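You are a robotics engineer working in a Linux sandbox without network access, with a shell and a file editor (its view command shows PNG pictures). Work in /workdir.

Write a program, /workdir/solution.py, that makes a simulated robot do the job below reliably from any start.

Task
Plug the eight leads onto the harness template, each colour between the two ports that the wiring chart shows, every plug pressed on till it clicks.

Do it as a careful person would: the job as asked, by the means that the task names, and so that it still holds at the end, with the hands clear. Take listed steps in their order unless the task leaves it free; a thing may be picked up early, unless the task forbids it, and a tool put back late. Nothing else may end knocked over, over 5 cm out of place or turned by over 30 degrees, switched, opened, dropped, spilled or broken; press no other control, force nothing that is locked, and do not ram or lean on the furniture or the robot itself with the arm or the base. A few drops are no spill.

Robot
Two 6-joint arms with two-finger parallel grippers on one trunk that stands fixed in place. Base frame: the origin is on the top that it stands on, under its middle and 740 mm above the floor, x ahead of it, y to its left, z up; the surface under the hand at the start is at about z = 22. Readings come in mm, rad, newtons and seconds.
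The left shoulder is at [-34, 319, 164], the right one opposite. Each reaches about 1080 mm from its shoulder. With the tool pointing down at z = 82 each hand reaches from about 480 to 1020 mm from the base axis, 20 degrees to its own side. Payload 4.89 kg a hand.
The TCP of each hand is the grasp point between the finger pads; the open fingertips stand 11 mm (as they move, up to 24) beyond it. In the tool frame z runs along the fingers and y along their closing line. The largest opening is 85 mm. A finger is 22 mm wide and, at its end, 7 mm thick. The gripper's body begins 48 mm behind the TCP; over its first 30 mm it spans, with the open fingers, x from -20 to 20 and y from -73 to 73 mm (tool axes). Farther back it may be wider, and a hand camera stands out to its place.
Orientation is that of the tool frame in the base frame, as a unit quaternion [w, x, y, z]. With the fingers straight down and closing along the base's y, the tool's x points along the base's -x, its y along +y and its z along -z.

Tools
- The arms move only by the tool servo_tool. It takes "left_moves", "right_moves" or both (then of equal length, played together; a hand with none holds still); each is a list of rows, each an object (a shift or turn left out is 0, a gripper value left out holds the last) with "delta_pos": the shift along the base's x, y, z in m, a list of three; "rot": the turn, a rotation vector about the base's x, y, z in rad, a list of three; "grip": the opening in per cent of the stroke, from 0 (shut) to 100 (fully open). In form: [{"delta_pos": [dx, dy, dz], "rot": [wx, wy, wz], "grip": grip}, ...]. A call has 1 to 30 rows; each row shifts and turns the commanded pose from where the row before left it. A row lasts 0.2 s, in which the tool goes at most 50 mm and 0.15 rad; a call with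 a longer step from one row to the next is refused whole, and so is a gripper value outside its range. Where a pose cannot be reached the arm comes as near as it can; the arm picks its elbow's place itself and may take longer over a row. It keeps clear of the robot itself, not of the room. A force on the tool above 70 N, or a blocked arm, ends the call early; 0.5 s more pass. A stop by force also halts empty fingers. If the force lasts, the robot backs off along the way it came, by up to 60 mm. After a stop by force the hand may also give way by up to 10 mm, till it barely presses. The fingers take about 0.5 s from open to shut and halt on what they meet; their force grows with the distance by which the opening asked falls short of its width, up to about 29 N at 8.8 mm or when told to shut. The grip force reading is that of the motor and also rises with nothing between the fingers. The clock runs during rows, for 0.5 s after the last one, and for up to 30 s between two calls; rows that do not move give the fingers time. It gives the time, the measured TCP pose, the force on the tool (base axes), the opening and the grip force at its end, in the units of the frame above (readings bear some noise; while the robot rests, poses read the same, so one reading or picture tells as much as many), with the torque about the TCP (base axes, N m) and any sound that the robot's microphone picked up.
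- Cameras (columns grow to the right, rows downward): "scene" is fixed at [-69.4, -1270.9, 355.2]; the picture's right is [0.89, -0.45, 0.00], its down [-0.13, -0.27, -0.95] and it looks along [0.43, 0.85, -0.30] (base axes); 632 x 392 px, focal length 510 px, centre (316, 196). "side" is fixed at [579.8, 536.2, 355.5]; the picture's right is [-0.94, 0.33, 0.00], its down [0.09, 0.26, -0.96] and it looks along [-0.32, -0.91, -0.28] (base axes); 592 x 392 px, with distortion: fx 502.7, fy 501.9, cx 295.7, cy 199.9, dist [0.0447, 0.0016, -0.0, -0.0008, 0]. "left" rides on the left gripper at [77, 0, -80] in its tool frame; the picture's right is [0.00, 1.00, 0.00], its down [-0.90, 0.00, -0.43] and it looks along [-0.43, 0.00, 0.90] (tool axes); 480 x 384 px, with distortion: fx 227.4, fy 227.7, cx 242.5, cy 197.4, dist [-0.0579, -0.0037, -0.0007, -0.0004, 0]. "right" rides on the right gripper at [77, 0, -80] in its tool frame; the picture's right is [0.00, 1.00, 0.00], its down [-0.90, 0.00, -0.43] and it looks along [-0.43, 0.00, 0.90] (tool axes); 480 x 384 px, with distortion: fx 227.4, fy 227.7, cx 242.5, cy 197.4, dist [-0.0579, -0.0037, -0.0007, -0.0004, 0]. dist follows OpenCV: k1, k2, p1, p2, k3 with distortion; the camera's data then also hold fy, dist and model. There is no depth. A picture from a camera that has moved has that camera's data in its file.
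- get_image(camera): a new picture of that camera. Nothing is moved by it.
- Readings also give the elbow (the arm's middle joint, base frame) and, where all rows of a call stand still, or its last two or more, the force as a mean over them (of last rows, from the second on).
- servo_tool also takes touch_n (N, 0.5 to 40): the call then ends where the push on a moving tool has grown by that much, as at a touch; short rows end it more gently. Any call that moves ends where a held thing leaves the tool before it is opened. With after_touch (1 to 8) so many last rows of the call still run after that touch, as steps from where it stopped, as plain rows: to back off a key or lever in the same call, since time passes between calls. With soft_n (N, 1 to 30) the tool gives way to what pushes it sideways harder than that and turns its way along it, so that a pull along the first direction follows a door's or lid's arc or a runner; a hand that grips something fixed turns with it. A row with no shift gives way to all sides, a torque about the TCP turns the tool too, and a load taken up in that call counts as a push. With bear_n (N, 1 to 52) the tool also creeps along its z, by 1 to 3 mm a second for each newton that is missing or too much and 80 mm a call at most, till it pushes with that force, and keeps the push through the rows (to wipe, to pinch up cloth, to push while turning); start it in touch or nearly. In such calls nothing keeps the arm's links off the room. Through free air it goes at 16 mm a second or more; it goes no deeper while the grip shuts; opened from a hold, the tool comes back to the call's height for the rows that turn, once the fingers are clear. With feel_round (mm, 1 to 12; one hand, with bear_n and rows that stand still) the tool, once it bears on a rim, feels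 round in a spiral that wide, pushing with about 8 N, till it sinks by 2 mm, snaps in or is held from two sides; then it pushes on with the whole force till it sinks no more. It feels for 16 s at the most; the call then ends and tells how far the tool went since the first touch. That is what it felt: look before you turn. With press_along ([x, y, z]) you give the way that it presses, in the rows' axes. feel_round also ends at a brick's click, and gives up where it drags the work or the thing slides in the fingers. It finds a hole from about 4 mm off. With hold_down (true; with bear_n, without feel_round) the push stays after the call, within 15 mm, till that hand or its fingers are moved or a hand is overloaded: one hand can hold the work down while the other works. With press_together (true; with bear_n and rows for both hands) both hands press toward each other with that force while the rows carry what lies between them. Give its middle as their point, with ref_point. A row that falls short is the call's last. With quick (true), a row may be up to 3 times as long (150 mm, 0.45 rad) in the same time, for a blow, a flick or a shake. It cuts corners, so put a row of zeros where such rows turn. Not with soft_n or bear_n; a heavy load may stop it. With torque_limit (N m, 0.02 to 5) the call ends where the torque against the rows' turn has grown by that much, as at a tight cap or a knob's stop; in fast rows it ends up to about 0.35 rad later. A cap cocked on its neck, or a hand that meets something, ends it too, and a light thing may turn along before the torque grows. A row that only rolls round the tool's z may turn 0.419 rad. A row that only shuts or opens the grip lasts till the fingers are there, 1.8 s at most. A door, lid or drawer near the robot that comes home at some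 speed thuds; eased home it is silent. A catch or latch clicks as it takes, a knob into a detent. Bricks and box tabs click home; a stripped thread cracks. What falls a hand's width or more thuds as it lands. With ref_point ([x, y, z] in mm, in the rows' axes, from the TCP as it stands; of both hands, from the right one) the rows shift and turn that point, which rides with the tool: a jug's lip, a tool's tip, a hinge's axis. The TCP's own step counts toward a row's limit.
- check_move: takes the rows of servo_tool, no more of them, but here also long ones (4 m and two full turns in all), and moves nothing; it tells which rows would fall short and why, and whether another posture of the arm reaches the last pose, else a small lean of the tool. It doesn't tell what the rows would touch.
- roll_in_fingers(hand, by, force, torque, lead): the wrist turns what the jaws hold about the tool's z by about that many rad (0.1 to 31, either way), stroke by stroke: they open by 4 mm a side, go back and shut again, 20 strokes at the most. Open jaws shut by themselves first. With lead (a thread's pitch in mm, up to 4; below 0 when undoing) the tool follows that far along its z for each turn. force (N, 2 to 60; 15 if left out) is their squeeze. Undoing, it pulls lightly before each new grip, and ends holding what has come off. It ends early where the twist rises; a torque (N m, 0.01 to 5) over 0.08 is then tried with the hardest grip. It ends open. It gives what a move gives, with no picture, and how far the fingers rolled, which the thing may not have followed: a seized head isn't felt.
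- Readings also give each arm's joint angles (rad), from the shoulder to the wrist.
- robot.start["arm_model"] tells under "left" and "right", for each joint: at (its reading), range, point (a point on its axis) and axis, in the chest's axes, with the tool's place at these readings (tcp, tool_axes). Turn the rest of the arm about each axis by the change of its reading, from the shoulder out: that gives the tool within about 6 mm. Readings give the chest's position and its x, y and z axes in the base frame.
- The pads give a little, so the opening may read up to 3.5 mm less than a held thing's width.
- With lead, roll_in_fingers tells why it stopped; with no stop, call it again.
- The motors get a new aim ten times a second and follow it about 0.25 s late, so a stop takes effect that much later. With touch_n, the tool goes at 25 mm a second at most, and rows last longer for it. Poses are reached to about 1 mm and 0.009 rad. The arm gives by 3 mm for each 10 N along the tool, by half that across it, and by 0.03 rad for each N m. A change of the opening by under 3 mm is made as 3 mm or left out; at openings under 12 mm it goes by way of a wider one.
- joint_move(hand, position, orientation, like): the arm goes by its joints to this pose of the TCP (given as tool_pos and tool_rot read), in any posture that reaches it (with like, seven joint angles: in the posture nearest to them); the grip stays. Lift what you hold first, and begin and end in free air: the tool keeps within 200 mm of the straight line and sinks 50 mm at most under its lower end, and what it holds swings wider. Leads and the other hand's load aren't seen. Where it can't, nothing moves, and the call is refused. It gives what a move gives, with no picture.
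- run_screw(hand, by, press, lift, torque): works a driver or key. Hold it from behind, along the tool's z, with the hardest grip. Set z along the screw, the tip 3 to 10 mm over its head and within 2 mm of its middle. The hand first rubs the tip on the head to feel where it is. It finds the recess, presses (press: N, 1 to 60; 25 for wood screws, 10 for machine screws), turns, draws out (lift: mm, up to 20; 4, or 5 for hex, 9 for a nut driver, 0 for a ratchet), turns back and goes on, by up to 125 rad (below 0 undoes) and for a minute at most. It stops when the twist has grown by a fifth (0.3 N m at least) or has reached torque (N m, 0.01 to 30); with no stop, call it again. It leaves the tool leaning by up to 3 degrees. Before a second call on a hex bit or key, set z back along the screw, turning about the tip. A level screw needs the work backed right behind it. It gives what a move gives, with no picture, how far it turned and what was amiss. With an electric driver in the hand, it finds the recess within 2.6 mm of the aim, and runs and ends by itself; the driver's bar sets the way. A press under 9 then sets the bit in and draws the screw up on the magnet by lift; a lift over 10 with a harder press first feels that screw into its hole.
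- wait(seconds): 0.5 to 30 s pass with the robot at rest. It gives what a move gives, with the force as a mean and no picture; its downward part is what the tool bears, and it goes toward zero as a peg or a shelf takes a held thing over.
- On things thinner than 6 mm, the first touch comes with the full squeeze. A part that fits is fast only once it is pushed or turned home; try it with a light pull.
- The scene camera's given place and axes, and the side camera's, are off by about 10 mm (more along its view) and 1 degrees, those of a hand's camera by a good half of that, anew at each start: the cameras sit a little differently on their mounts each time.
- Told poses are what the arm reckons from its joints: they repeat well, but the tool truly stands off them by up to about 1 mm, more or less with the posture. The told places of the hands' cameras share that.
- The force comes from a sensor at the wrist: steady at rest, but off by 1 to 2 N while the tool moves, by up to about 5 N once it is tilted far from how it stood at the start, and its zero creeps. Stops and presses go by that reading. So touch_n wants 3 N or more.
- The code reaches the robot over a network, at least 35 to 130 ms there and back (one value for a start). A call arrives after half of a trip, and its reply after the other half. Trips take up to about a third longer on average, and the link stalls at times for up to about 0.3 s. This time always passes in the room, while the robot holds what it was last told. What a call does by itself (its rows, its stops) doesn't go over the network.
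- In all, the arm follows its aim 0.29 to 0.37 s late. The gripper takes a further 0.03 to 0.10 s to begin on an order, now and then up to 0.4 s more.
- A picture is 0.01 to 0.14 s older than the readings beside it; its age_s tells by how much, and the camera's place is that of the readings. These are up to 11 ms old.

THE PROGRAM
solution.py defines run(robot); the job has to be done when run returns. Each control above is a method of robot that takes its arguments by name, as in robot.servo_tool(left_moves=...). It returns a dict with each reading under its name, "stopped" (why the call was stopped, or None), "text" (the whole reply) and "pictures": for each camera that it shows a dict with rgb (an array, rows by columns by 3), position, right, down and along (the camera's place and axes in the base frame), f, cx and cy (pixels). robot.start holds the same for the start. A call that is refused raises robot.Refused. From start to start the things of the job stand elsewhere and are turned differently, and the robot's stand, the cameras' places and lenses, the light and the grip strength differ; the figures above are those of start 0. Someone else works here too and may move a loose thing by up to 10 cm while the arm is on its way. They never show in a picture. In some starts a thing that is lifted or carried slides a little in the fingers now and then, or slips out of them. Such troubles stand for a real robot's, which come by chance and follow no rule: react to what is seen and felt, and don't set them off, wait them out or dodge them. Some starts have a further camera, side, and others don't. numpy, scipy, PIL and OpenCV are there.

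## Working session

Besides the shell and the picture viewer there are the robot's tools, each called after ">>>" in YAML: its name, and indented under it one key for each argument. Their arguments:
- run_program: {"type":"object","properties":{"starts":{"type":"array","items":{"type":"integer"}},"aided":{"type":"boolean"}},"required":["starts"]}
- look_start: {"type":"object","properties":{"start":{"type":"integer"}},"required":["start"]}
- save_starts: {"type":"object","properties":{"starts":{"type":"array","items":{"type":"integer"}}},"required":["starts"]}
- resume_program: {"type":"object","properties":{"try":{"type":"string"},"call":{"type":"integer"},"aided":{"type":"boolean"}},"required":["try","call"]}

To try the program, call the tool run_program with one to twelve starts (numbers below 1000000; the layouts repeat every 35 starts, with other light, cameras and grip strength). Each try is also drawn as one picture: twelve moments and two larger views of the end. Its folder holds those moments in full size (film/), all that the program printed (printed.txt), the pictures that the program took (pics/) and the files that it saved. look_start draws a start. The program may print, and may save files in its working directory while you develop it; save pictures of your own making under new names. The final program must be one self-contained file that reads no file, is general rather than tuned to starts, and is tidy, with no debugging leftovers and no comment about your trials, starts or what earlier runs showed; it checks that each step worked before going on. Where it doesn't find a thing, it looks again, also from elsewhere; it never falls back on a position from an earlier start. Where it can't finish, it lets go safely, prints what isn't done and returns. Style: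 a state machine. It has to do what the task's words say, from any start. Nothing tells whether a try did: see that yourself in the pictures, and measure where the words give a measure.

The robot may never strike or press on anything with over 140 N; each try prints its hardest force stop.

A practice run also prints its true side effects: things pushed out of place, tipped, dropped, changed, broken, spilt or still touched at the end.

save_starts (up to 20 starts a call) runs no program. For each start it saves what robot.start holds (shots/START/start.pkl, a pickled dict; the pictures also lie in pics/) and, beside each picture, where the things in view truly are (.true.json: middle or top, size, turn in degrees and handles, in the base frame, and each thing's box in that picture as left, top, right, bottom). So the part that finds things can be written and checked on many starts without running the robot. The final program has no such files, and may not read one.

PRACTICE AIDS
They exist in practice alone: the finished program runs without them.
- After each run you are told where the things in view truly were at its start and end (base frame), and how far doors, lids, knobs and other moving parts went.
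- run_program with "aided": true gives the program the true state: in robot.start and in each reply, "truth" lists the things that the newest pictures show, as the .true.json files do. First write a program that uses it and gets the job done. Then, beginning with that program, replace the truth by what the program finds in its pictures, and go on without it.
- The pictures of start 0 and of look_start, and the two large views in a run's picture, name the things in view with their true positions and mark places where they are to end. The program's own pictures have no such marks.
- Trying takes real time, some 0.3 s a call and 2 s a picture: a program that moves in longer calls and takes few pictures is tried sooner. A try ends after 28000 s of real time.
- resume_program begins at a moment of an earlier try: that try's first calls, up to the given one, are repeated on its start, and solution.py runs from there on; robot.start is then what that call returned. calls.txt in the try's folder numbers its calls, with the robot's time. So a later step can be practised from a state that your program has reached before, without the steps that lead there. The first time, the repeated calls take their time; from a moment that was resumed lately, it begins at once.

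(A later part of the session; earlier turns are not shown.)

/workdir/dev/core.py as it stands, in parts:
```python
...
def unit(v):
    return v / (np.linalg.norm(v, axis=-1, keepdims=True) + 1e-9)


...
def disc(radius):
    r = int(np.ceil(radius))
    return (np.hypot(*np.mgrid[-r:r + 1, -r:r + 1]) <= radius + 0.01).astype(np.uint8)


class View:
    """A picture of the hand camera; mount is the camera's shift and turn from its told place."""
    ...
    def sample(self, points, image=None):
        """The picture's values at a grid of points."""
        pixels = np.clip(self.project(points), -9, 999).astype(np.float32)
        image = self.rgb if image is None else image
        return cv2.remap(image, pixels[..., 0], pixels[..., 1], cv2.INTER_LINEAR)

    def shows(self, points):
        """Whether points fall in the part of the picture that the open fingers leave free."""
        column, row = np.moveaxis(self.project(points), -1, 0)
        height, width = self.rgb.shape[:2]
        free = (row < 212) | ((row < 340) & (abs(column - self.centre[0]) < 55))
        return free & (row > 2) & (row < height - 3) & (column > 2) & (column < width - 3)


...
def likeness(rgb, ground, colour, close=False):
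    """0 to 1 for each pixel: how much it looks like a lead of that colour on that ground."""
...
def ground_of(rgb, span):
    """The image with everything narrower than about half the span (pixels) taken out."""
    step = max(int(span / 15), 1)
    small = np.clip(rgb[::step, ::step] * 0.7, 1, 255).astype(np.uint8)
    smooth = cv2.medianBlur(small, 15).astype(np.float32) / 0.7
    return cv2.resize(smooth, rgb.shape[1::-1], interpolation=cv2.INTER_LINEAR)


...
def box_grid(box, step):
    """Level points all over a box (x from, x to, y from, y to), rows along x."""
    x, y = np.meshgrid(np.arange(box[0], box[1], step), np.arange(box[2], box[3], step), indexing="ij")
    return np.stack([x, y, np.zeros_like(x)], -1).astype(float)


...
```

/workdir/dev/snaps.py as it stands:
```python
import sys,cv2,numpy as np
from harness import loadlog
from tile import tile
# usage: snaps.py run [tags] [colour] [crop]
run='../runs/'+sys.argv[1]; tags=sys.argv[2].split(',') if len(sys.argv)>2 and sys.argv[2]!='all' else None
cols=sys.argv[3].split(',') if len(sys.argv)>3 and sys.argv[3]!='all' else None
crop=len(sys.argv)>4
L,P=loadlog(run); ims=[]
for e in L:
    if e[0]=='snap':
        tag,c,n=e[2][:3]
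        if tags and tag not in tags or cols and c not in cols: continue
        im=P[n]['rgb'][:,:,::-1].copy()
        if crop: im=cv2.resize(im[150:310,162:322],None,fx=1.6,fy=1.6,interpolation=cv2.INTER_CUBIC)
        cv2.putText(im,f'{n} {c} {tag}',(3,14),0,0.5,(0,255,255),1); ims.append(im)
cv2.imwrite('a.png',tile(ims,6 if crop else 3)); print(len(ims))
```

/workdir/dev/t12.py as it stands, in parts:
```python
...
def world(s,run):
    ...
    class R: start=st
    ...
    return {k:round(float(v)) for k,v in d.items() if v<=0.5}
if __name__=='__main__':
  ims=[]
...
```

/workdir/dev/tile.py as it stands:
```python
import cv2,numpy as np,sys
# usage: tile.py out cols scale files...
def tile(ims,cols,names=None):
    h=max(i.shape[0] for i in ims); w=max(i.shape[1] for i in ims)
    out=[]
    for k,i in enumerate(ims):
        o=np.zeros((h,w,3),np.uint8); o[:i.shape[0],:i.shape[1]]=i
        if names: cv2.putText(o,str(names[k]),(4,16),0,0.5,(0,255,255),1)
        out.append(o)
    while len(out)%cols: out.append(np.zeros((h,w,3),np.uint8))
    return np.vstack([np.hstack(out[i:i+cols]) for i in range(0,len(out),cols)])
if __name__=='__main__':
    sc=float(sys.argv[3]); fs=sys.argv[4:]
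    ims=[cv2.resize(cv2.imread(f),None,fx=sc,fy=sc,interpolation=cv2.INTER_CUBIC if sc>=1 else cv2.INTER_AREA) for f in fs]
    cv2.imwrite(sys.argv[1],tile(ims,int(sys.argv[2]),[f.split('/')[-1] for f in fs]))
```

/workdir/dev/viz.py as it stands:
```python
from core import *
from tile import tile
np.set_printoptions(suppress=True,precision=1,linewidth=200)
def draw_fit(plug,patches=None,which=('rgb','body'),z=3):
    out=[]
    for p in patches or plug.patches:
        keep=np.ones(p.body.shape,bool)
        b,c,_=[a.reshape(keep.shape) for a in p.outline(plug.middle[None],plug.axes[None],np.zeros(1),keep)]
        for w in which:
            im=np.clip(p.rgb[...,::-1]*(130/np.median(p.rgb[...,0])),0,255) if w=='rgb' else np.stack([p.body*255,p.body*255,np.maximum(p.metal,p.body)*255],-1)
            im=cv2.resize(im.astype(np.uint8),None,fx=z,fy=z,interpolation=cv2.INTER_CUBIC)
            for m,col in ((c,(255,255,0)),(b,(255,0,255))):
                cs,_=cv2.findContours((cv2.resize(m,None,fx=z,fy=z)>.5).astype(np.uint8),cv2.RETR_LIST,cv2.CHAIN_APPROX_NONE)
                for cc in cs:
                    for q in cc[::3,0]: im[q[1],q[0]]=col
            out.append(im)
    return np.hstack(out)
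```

View /workdir/dev/a.png

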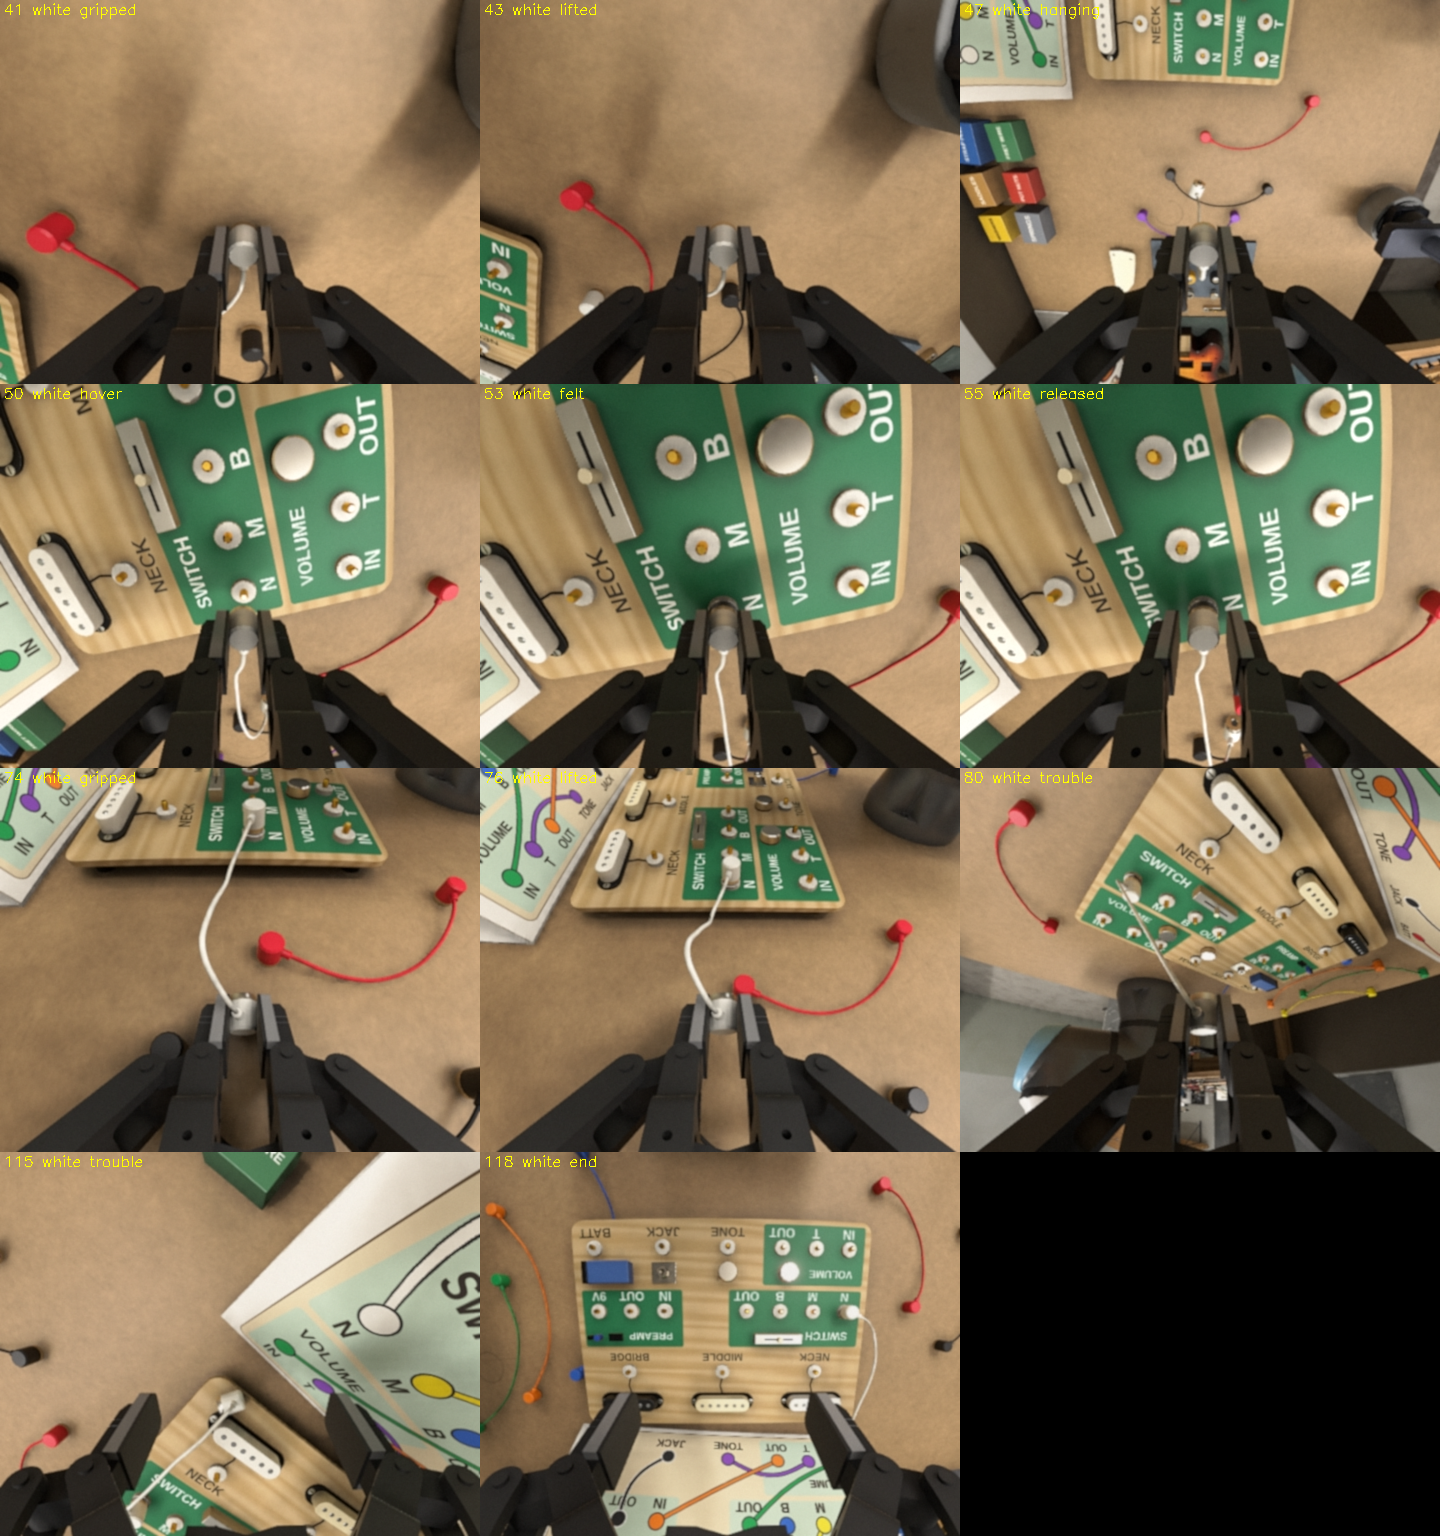

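```bash
cd /workdir/dev; python snaps.py 014_start0; grep -n 'feel_round' ../runs/014_start*/trace.txt | cut -c1-700; sed -n '/== BRING/,/RECOVER/p' ../runs/014_start14/trace.txt | cut -c1-200; grep '# plan\|# exam' ../runs/014_start14/trace.txt | head -5
```

```text
9
../runs/014_start0/trace.txt:75:59 108.0 3 {'bear_n': 12, 'feel_round': 4, 'press_along': [0, 0, -1]} [329.4, -545.2, 60.5] F [-0.02, 0.46, 8.99] M [-0.07, -0.02, -0.01] op 0.0 22.1 stopped in row 3 (right hand): the held thing left the tool ['the right tool went since the first touch: [-2.3, 4.4, -1.8]']
../runs/014_start14/trace.txt:67:52 98.0 3 {'bear_n': 12, 'feel_round': 4, 'press_along': [0, 0, -1]} [300.9, -228.2, 61.1] F [-2.34, 1.76, 7.55] M [0.11, -0.08, 0.02] op 15.9 40.6 stopped in row 3 (right hand): it sank and bears again, or is held from two sides ['the right tool went since the first touch: [-0.2, 0.9, -2.0]']
../runs/014_start7/trace.txt:67:52 97.2 3 {'bear_n': 12, 'feel_round': 4, 'press_along': [0, 0, -1]} [351.0, -227.6, 60.3] F [-0.17, -0.54, 8.02] M [0.02, -0.07, -0.02] op 16.0 38.7 stopped in row 3 (right hand): it sank and bears again, or is held from two sides ['the right tool went since the first touch: [-0.8, 3.1, -3.7]']
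# == BRING white
78 130.8 3 {'touch_n': 7} [361.8, -119.6, 168.5] F [-1.3, 1.1, -0.5] M [-0.15, -0.17, -0.06] op 15.9 40.7  
79 137.7 20 {'touch_n': 7} [378.0, -262.4, 193.5] F [-2.8, 0.9, -4.8] M [-0.03, 0.12, 0.05] op 15.9 40.5 stopped in row 20 (right hand): TOUCH 
# !! BRING white the cord is caught
# == RECOVER white
# exam white [ 130.  -128.1   11. ] [ 132.  -127.8   12.4] t1 top-108 stub69/1 m0.93 [(75, 1), (182, 90), (183, 90)]
# plan white grasp [ 132.1 -127.6    4.9   69.4   -1.4] op 30.0 beta -0.0 stub -0.0 cost -0.0 port switch n yaw 75.33 astray 0.0 cost 0.96 spot [ 390. -100.    0.]
# exam white [376.4 -91.8  11. ] [375.  -93.3  13.7] t18 top3 stub-164/17 m0.54 [(530, 18), (530, 179), (555, 92)]
# plan white grasp [378.9 -87.6   7.1  55.6  -4.1] op 36.0 beta -15.0 stub 155.77 cost 2.62 port neck yaw -98.37 astray 0.0 cost 2.62 spot None
# exam white [117.8   4.6  11. ] none
```

View /workdir/dev/a.png

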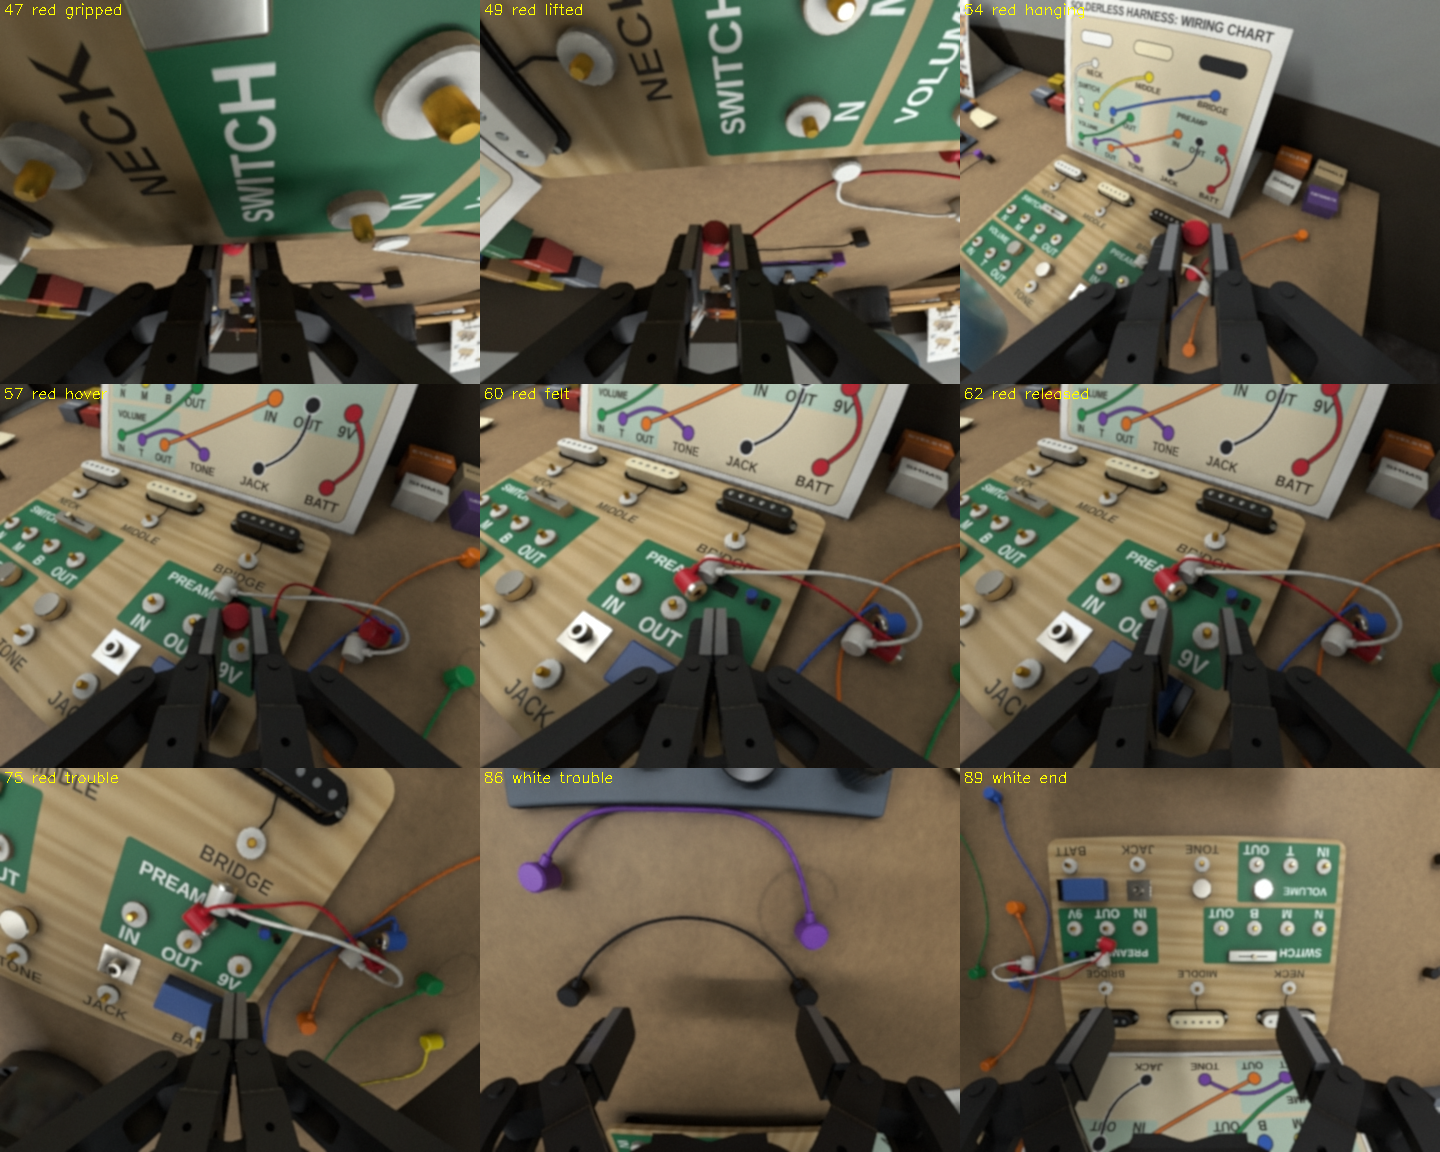

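```bash
cd /workdir/dev; cat > t14.py <<'E'
from t12 import *
def mosaic(views,box,step=1.0,z=2):
    g=box_grid(box,step)+UP*z; best=np.full(g.shape[:2],9.); out=np.zeros(g.shape,np.uint8)
    for v in views:
        away=np.linalg.norm((g-v.eye)[...,:2],axis=-1)/v.eye[2]; ok=v.shows(g)&(away<best)
        out[ok]=v.sample(g)[ok]; best[ok]=away[ok]
    return out[::-1,::-1,::-1].copy()
if __name__=='__main__':
    ims=[]
    for run in sys.argv[1:]:
        s=int(run.split('start')[1]); H,E,L,P=world(s,'../runs/'+run)
        n=[e for e in L if e[0]=='survey'][0][1]; ns=[k for k in P.order if k<=n][-7:]
        im=mosaic([View(P[k],H.mount) for k in ns],(90,570,-830,90),1.0)
        im=np.clip(im*E.balance[::-1],0,255).astype(np.uint8)
        im=np.hstack([im[:,:330],im[:,-330:]]); cv2.putText(im,str(s),(5,25),0,.9,(0,255,255),2); ims.append(im)
    cv2.imwrite('a.png',tile(ims,3))
E
python t14.py 013_start0 013_start2 013_start5 013_start11 013_start12 013_start14 013_start16 013_start17 013_start19
```

```text
(no output)
```

View /workdir/dev/a.png

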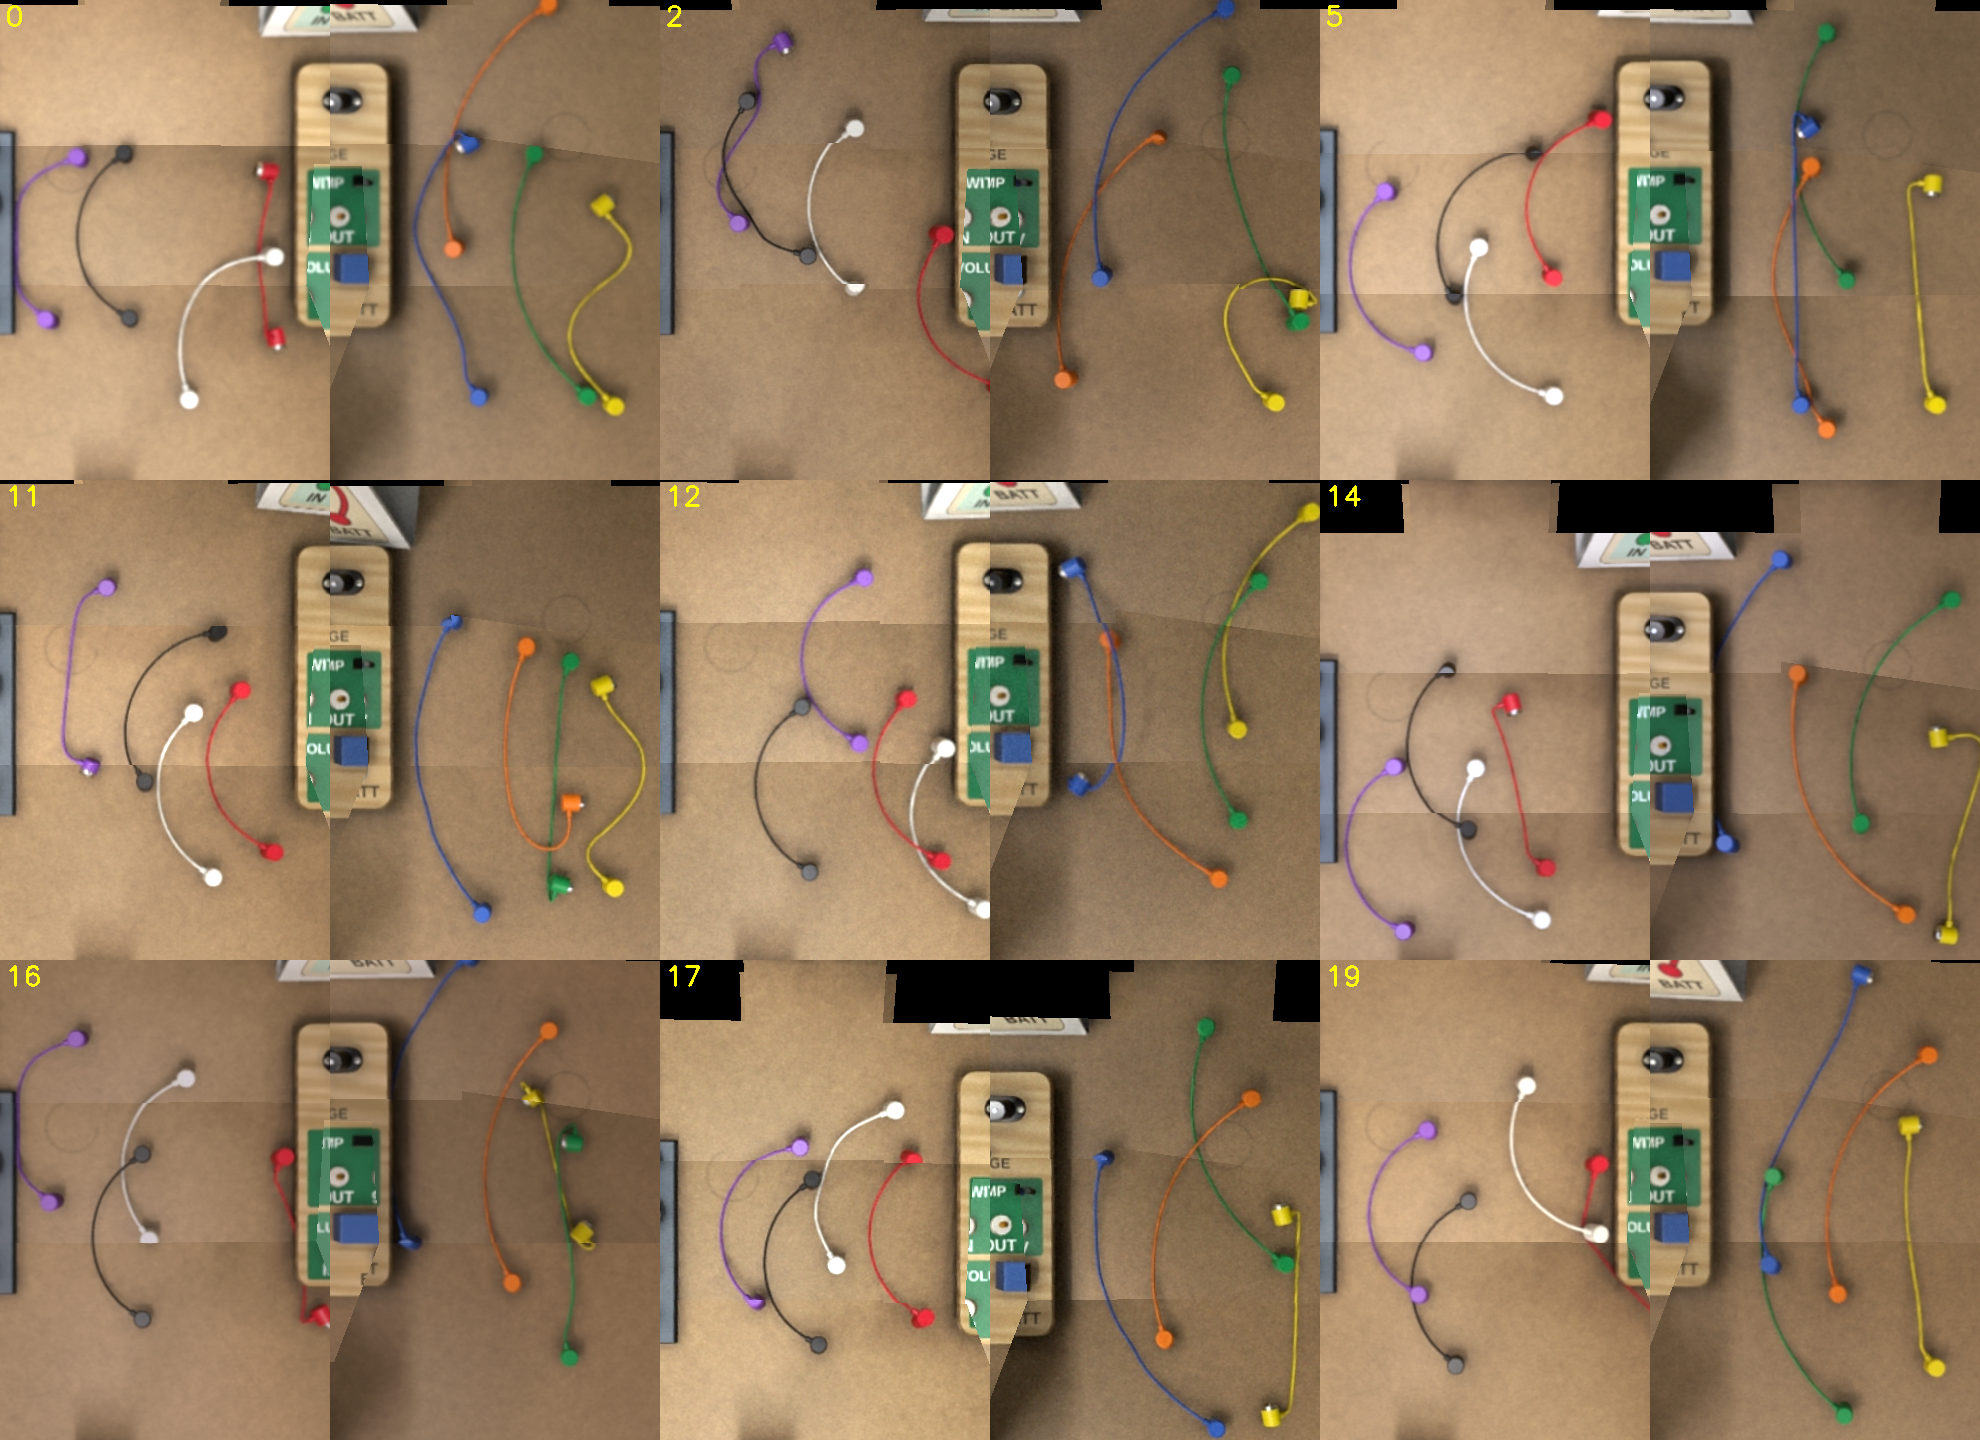

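```bash
cd /workdir/dev; cat > t15.py <<'E'
from t12 import *
def maps(E,view,grid):
    rgb=view.sample(grid,view.rgb.astype(np.float32))*E.balance
    rgb=cv2.GaussianBlur(rgb,(0,0),0.7)
    ground=ground_of(rgb,75)
    return rgb,ground,np.array([likeness(rgb,ground,c) for c in COLOURS])
if __name__=='__main__':
    ims=[]
    for run in sys.argv[1:]:
        s=int(run.split('start')[1]); H,E,L,P=world(s,'../runs/'+run)
        n=[e for e in L if e[0]=='survey'][0][1]; ns=[k for k in P.order if k<=n][-7:]
        V=[View(P[k],H.mount) for k in ns]
        for box,vs in (((130,530,-200,60),V[:3]),((130,530,-830,-570),V[4:])):
            g=box_grid(box,0.8)+UP*2; best=np.full(g.shape[:2],9.); R=np.zeros(g.shape); M=np.zeros((8,)+g.shape[:2])
            for v in vs:
                away=np.linalg.norm((g-v.eye)[...,:2],axis=-1)/v.eye[2]; ok=v.shows(g)&(away<best)
                rgb,gr,lk=maps(E,v,g); R[ok]=rgb[ok]; M[:,ok]=lk[:,ok]; best[ok]=away[ok]
            pal=np.array([(255,0,0),(255,128,0),(255,255,0),(0,255,0),(0,60,255),(190,0,255),(255,255,255),(0,255,255)])
            im=pal[M.argmax(0)]*M.max(0)[...,None]
            ims.append(np.hstack([np.clip(R,0,255),im])[::-1,:,::-1].astype(np.uint8))
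    cv2.imwrite('a.png',tile(ims,3))
E
python t15.py 013_start2 013_start5 013_start12 013_start16
```

```text
(no output)
```

View /workdir/dev/a.png

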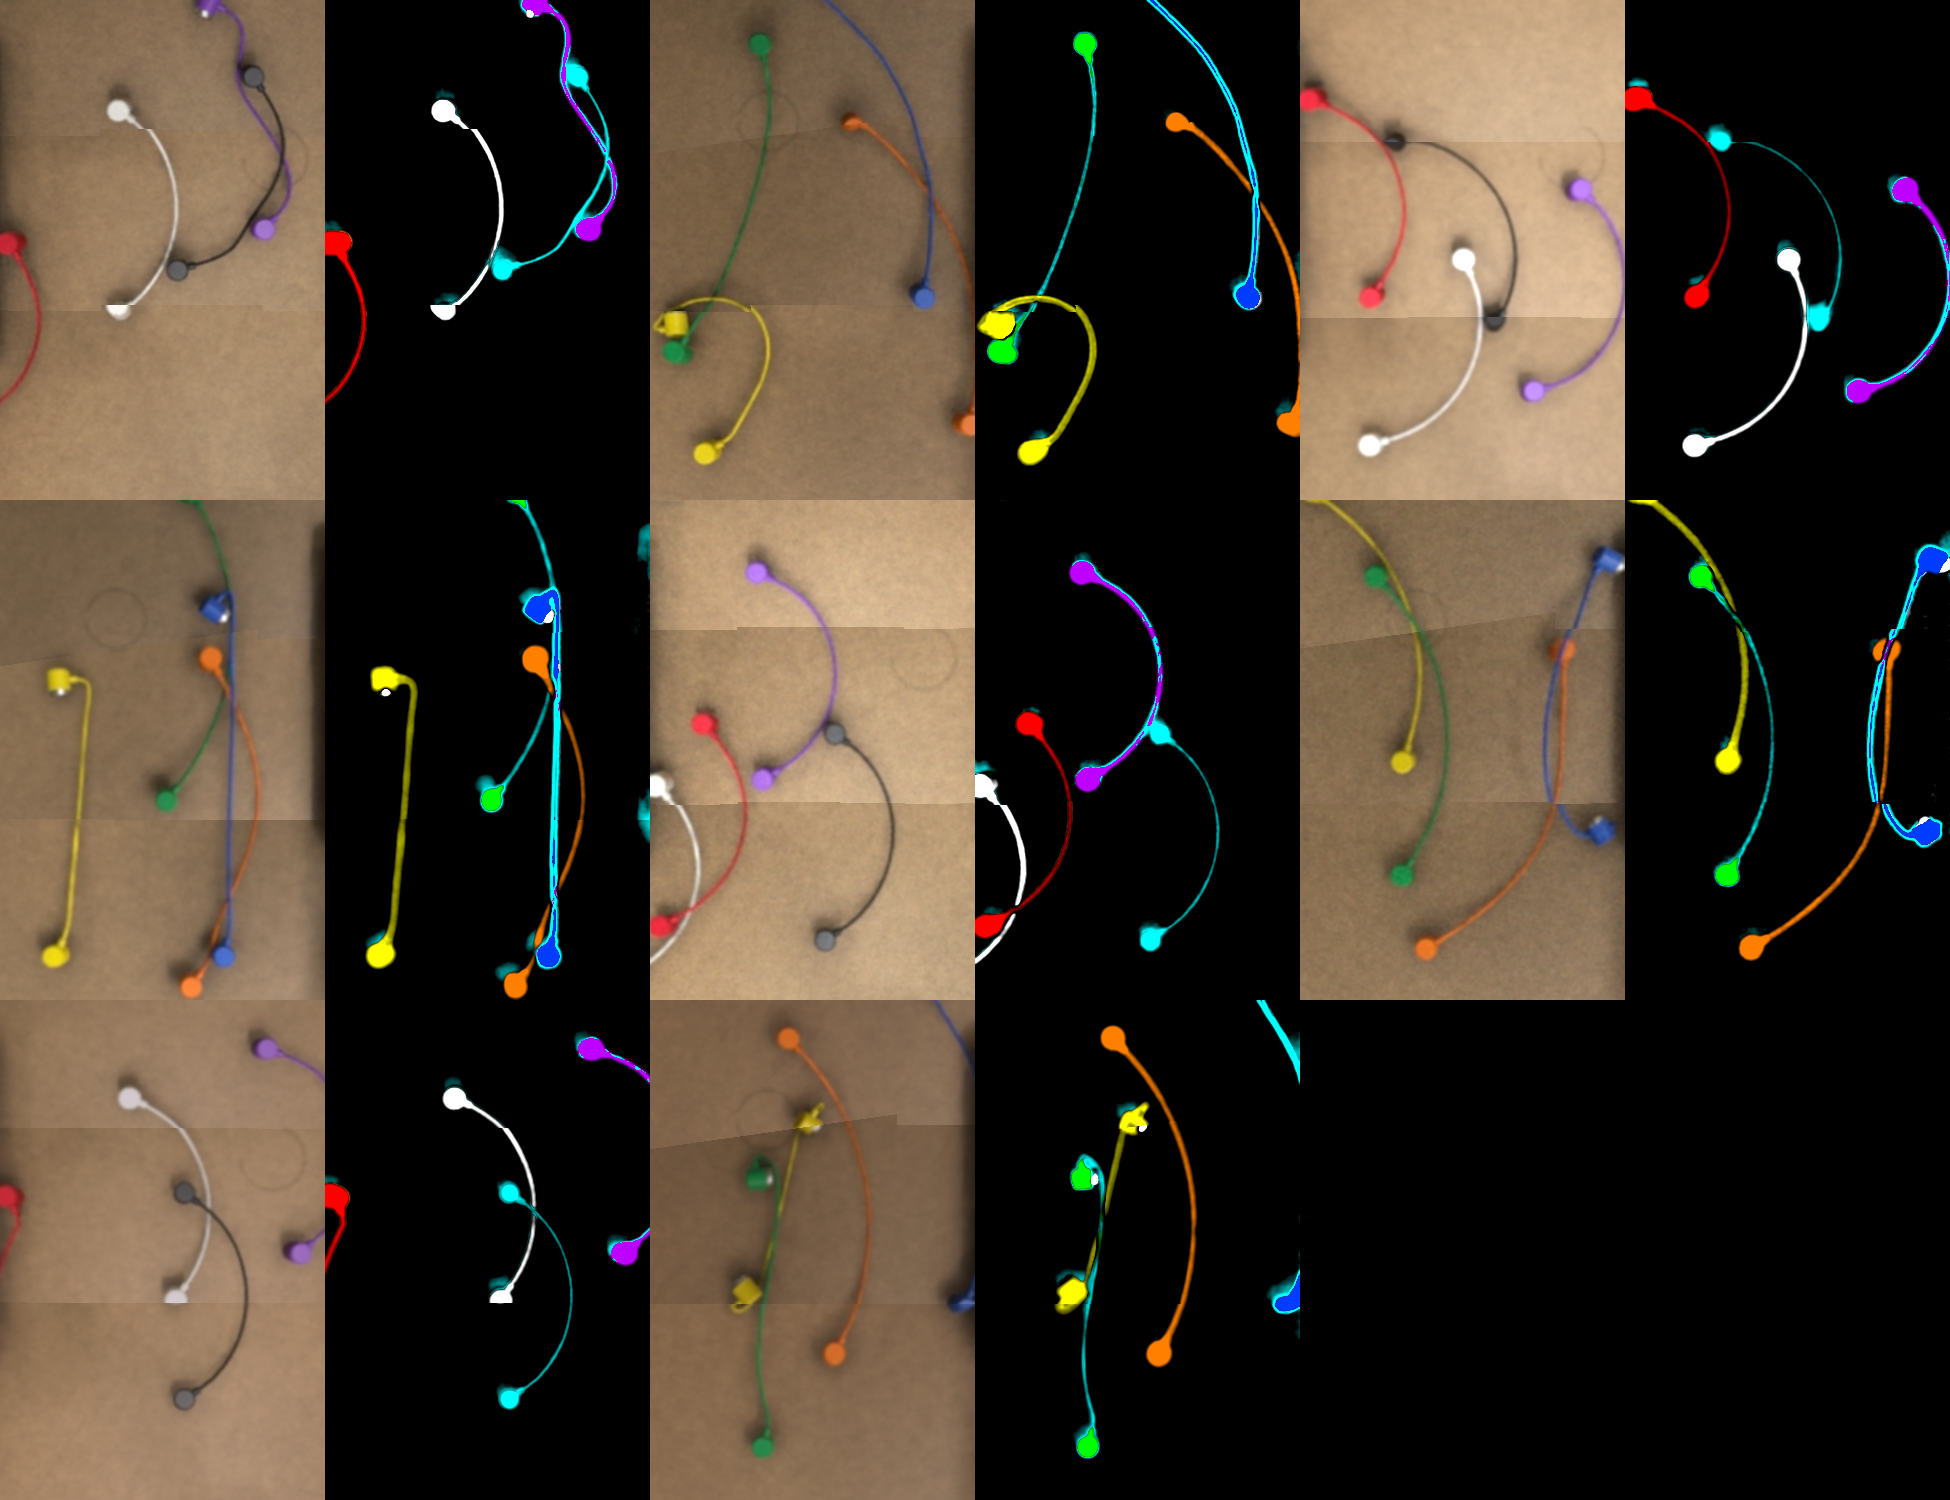

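```bash
cd /workdir/dev; cat > t16.py <<'E'
from t12 import *
D=np.array([(0.25,-0.6,-0.45),(0.35,-0.15,-0.65),(0.25,0.45,-0.7),(-0.75,-0.05,-0.35),(-0.65,-0.35,0.6),(-0.2,-0.45,0.75),(0.4,0.75,1.2),(-0.65,-0.55,-0.45)])
acc={c:[] for c in COLOURS}
for run in ['013_start%d'%s for s in (0,2,5,11,12,14,16,17,19)]+['014_start7']:
    s=int(run.split('start')[1]); H,E,L,P=world(s,'../runs/'+run)
    n=[e for e in L if e[0]=='survey'][0][1]; ns=[k for k in P.order if k<=n][-7:]
    V=[View(P[k],H.mount) for k in ns]; got={c:[] for c in COLOURS}
    for box,vs,cs in (((130,530,-170,50),V[:3],['red','white','black','purple']),((130,500,-800,-610),V[4:],['blue','orange','green','yellow'])):
        g=box_grid(box,0.8)+UP*2
        for v in vs:
            away=np.linalg.norm((g-v.eye)[...,:2],axis=-1)/v.eye[2]; ok=v.shows(g)&(away<.5)
            rgb=cv2.GaussianBlur(v.sample(g,v.rgb.astype(np.float32))*E.balance,(0,0),0.7); gr=ground_of(rgb,75)
            d=rgb/gr-1; m=np.linalg.norm(d,axis=-1)
            ridge=(m>.25)&(m>=cv2.dilate(m,disc(1.5))*.85)&ok
            for c in COLOURS:
                for p in E.loose[c]: ridge&=np.linalg.norm((g-p)[...,:2],axis=-1)>20
            idx=[COLOURS.index(c) for c in cs]; lab=(d@unit(D[idx]).T).argmax(-1)
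            for k,c in enumerate(cs): got[c].append(d[ridge&(lab==k)])
    print(s,' '.join('%s %s'%(c[:3],np.round(np.median(np.vstack(got[c]),0)*100).astype(int)) for c in COLOURS))
    for c in COLOURS: acc[c].append(np.median(np.vstack(got[c]),0))
print({c:np.round(np.nanmedian(acc[c],0),2).tolist() for c in COLOURS})
E
python t16.py 2>&1 | tail -12
```

```text
  print(s,' '.join('%s %s'%(c[:3],np.round(np.median(np.vstack(got[c]),0)*100).astype(int)) for c in COLOURS))
0 red [  0 -28 -21] ora [  6 -15 -31] yel [ 26  35 -22] gre [-30 -14 -19] blu [-36 -25  22] pur [-16 -25  23] whi [22 37 63] bla [-40 -40 -40]
2 red [  1 -39 -32] ora [ 15  -7 -35] yel [ 39  52 -18] gre [-41 -11 -20] blu [-41 -26  31] pur [-23 -35  22] whi [34 53 85] bla [-29 -33 -19]
5 red [  3 -37 -31] ora [  3 -12 -34] yel [ 24  34 -24] gre [-20 -16 -22] blu [-37 -24  28] pur [-19 -30  20] whi [22 36 63] bla [-38 -40 -39]
11 red [  0 -40 -35] ora [ 15 -11 -31] yel [ 27  36 -20] gre [-35  -9 -18] blu [-43 -28  25] pur [-22 -33  19] whi [28 47 78] bla [-44 -45 -45]
12 red [  0 -37 -31] ora [  8 -15 -35] yel [ 18  27 -27] gre [-33 -11 -21] blu [-36 -19  41] pur [-18 -28  26] whi [33 53 89] bla [-42 -42 -41]
14 red [  2 -37 -32] ora [ 10 -15 -33] yel [ 15  24 -13] gre [-36 -11 -21] blu [-7 -6 26] pur [-17 -28  19] whi [22 37 63] bla [-41 -43 -44]
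16 red [-9223372036854775808 -9223372036854775808 -9223372036854775808] ora [  9 -14 -32] yel [ 11  20 -23] gre [-22 -16 -19] blu [-9223372036854775808 -9223372036854775808 -9223372036854775808] pur [-17 -29  23] whi [19 33 56] bla [-40 -41 -42]
17 red [  2 -46 -38] ora [ 14 -13 -35] yel [ 44  13 -12] gre [-41 -15 -21] blu [-45 -32  20] pur [-21 -34  19] whi [37 57 94] bla [-30 -42 -19]
19 red [-9223372036854775808 -9223372036854775808 -9223372036854775808] ora [ 12 -11 -29] yel [ 22  33 -24] gre [-19 -15 -21] blu [-37 -24  28] pur [-21 -32  17] whi [33 52 81] bla [-36 -42 -19]
7 red [  1 -36 -30] ora [  5 -16 -33] yel [ 25  36 -22] gre [-20 -15 -20] blu [-9223372036854775808 -9223372036854775808 -9223372036854775808] pur [-19 -30  18] whi [18 33 58] bla [-39 -40 -41]
{'red': [0.009999999776482582, -0.3700000047683716, -0.3199999928474426], 'orange': [0.10000000149011612, -0.14000000059604645, -0.33000001311302185], 'yellow': [0.25, 0.33000001311302185, -0.2199999988079071], 'green': [-0.3100000023841858, -0.15000000596046448, -0.20000000298023224], 'blue': [-0.3700000047683716, -0.23999999463558197, 0.27000001072883606], 'purple': [-0.1899999976158142, -0.30000001192092896, 0.1899999976158142], 'white': [0.25, 0.41999998688697815, 0.699999988079071], 'black': [-0.38999998569488525, -0.41999998688697815, -0.4000000059604645]}
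```

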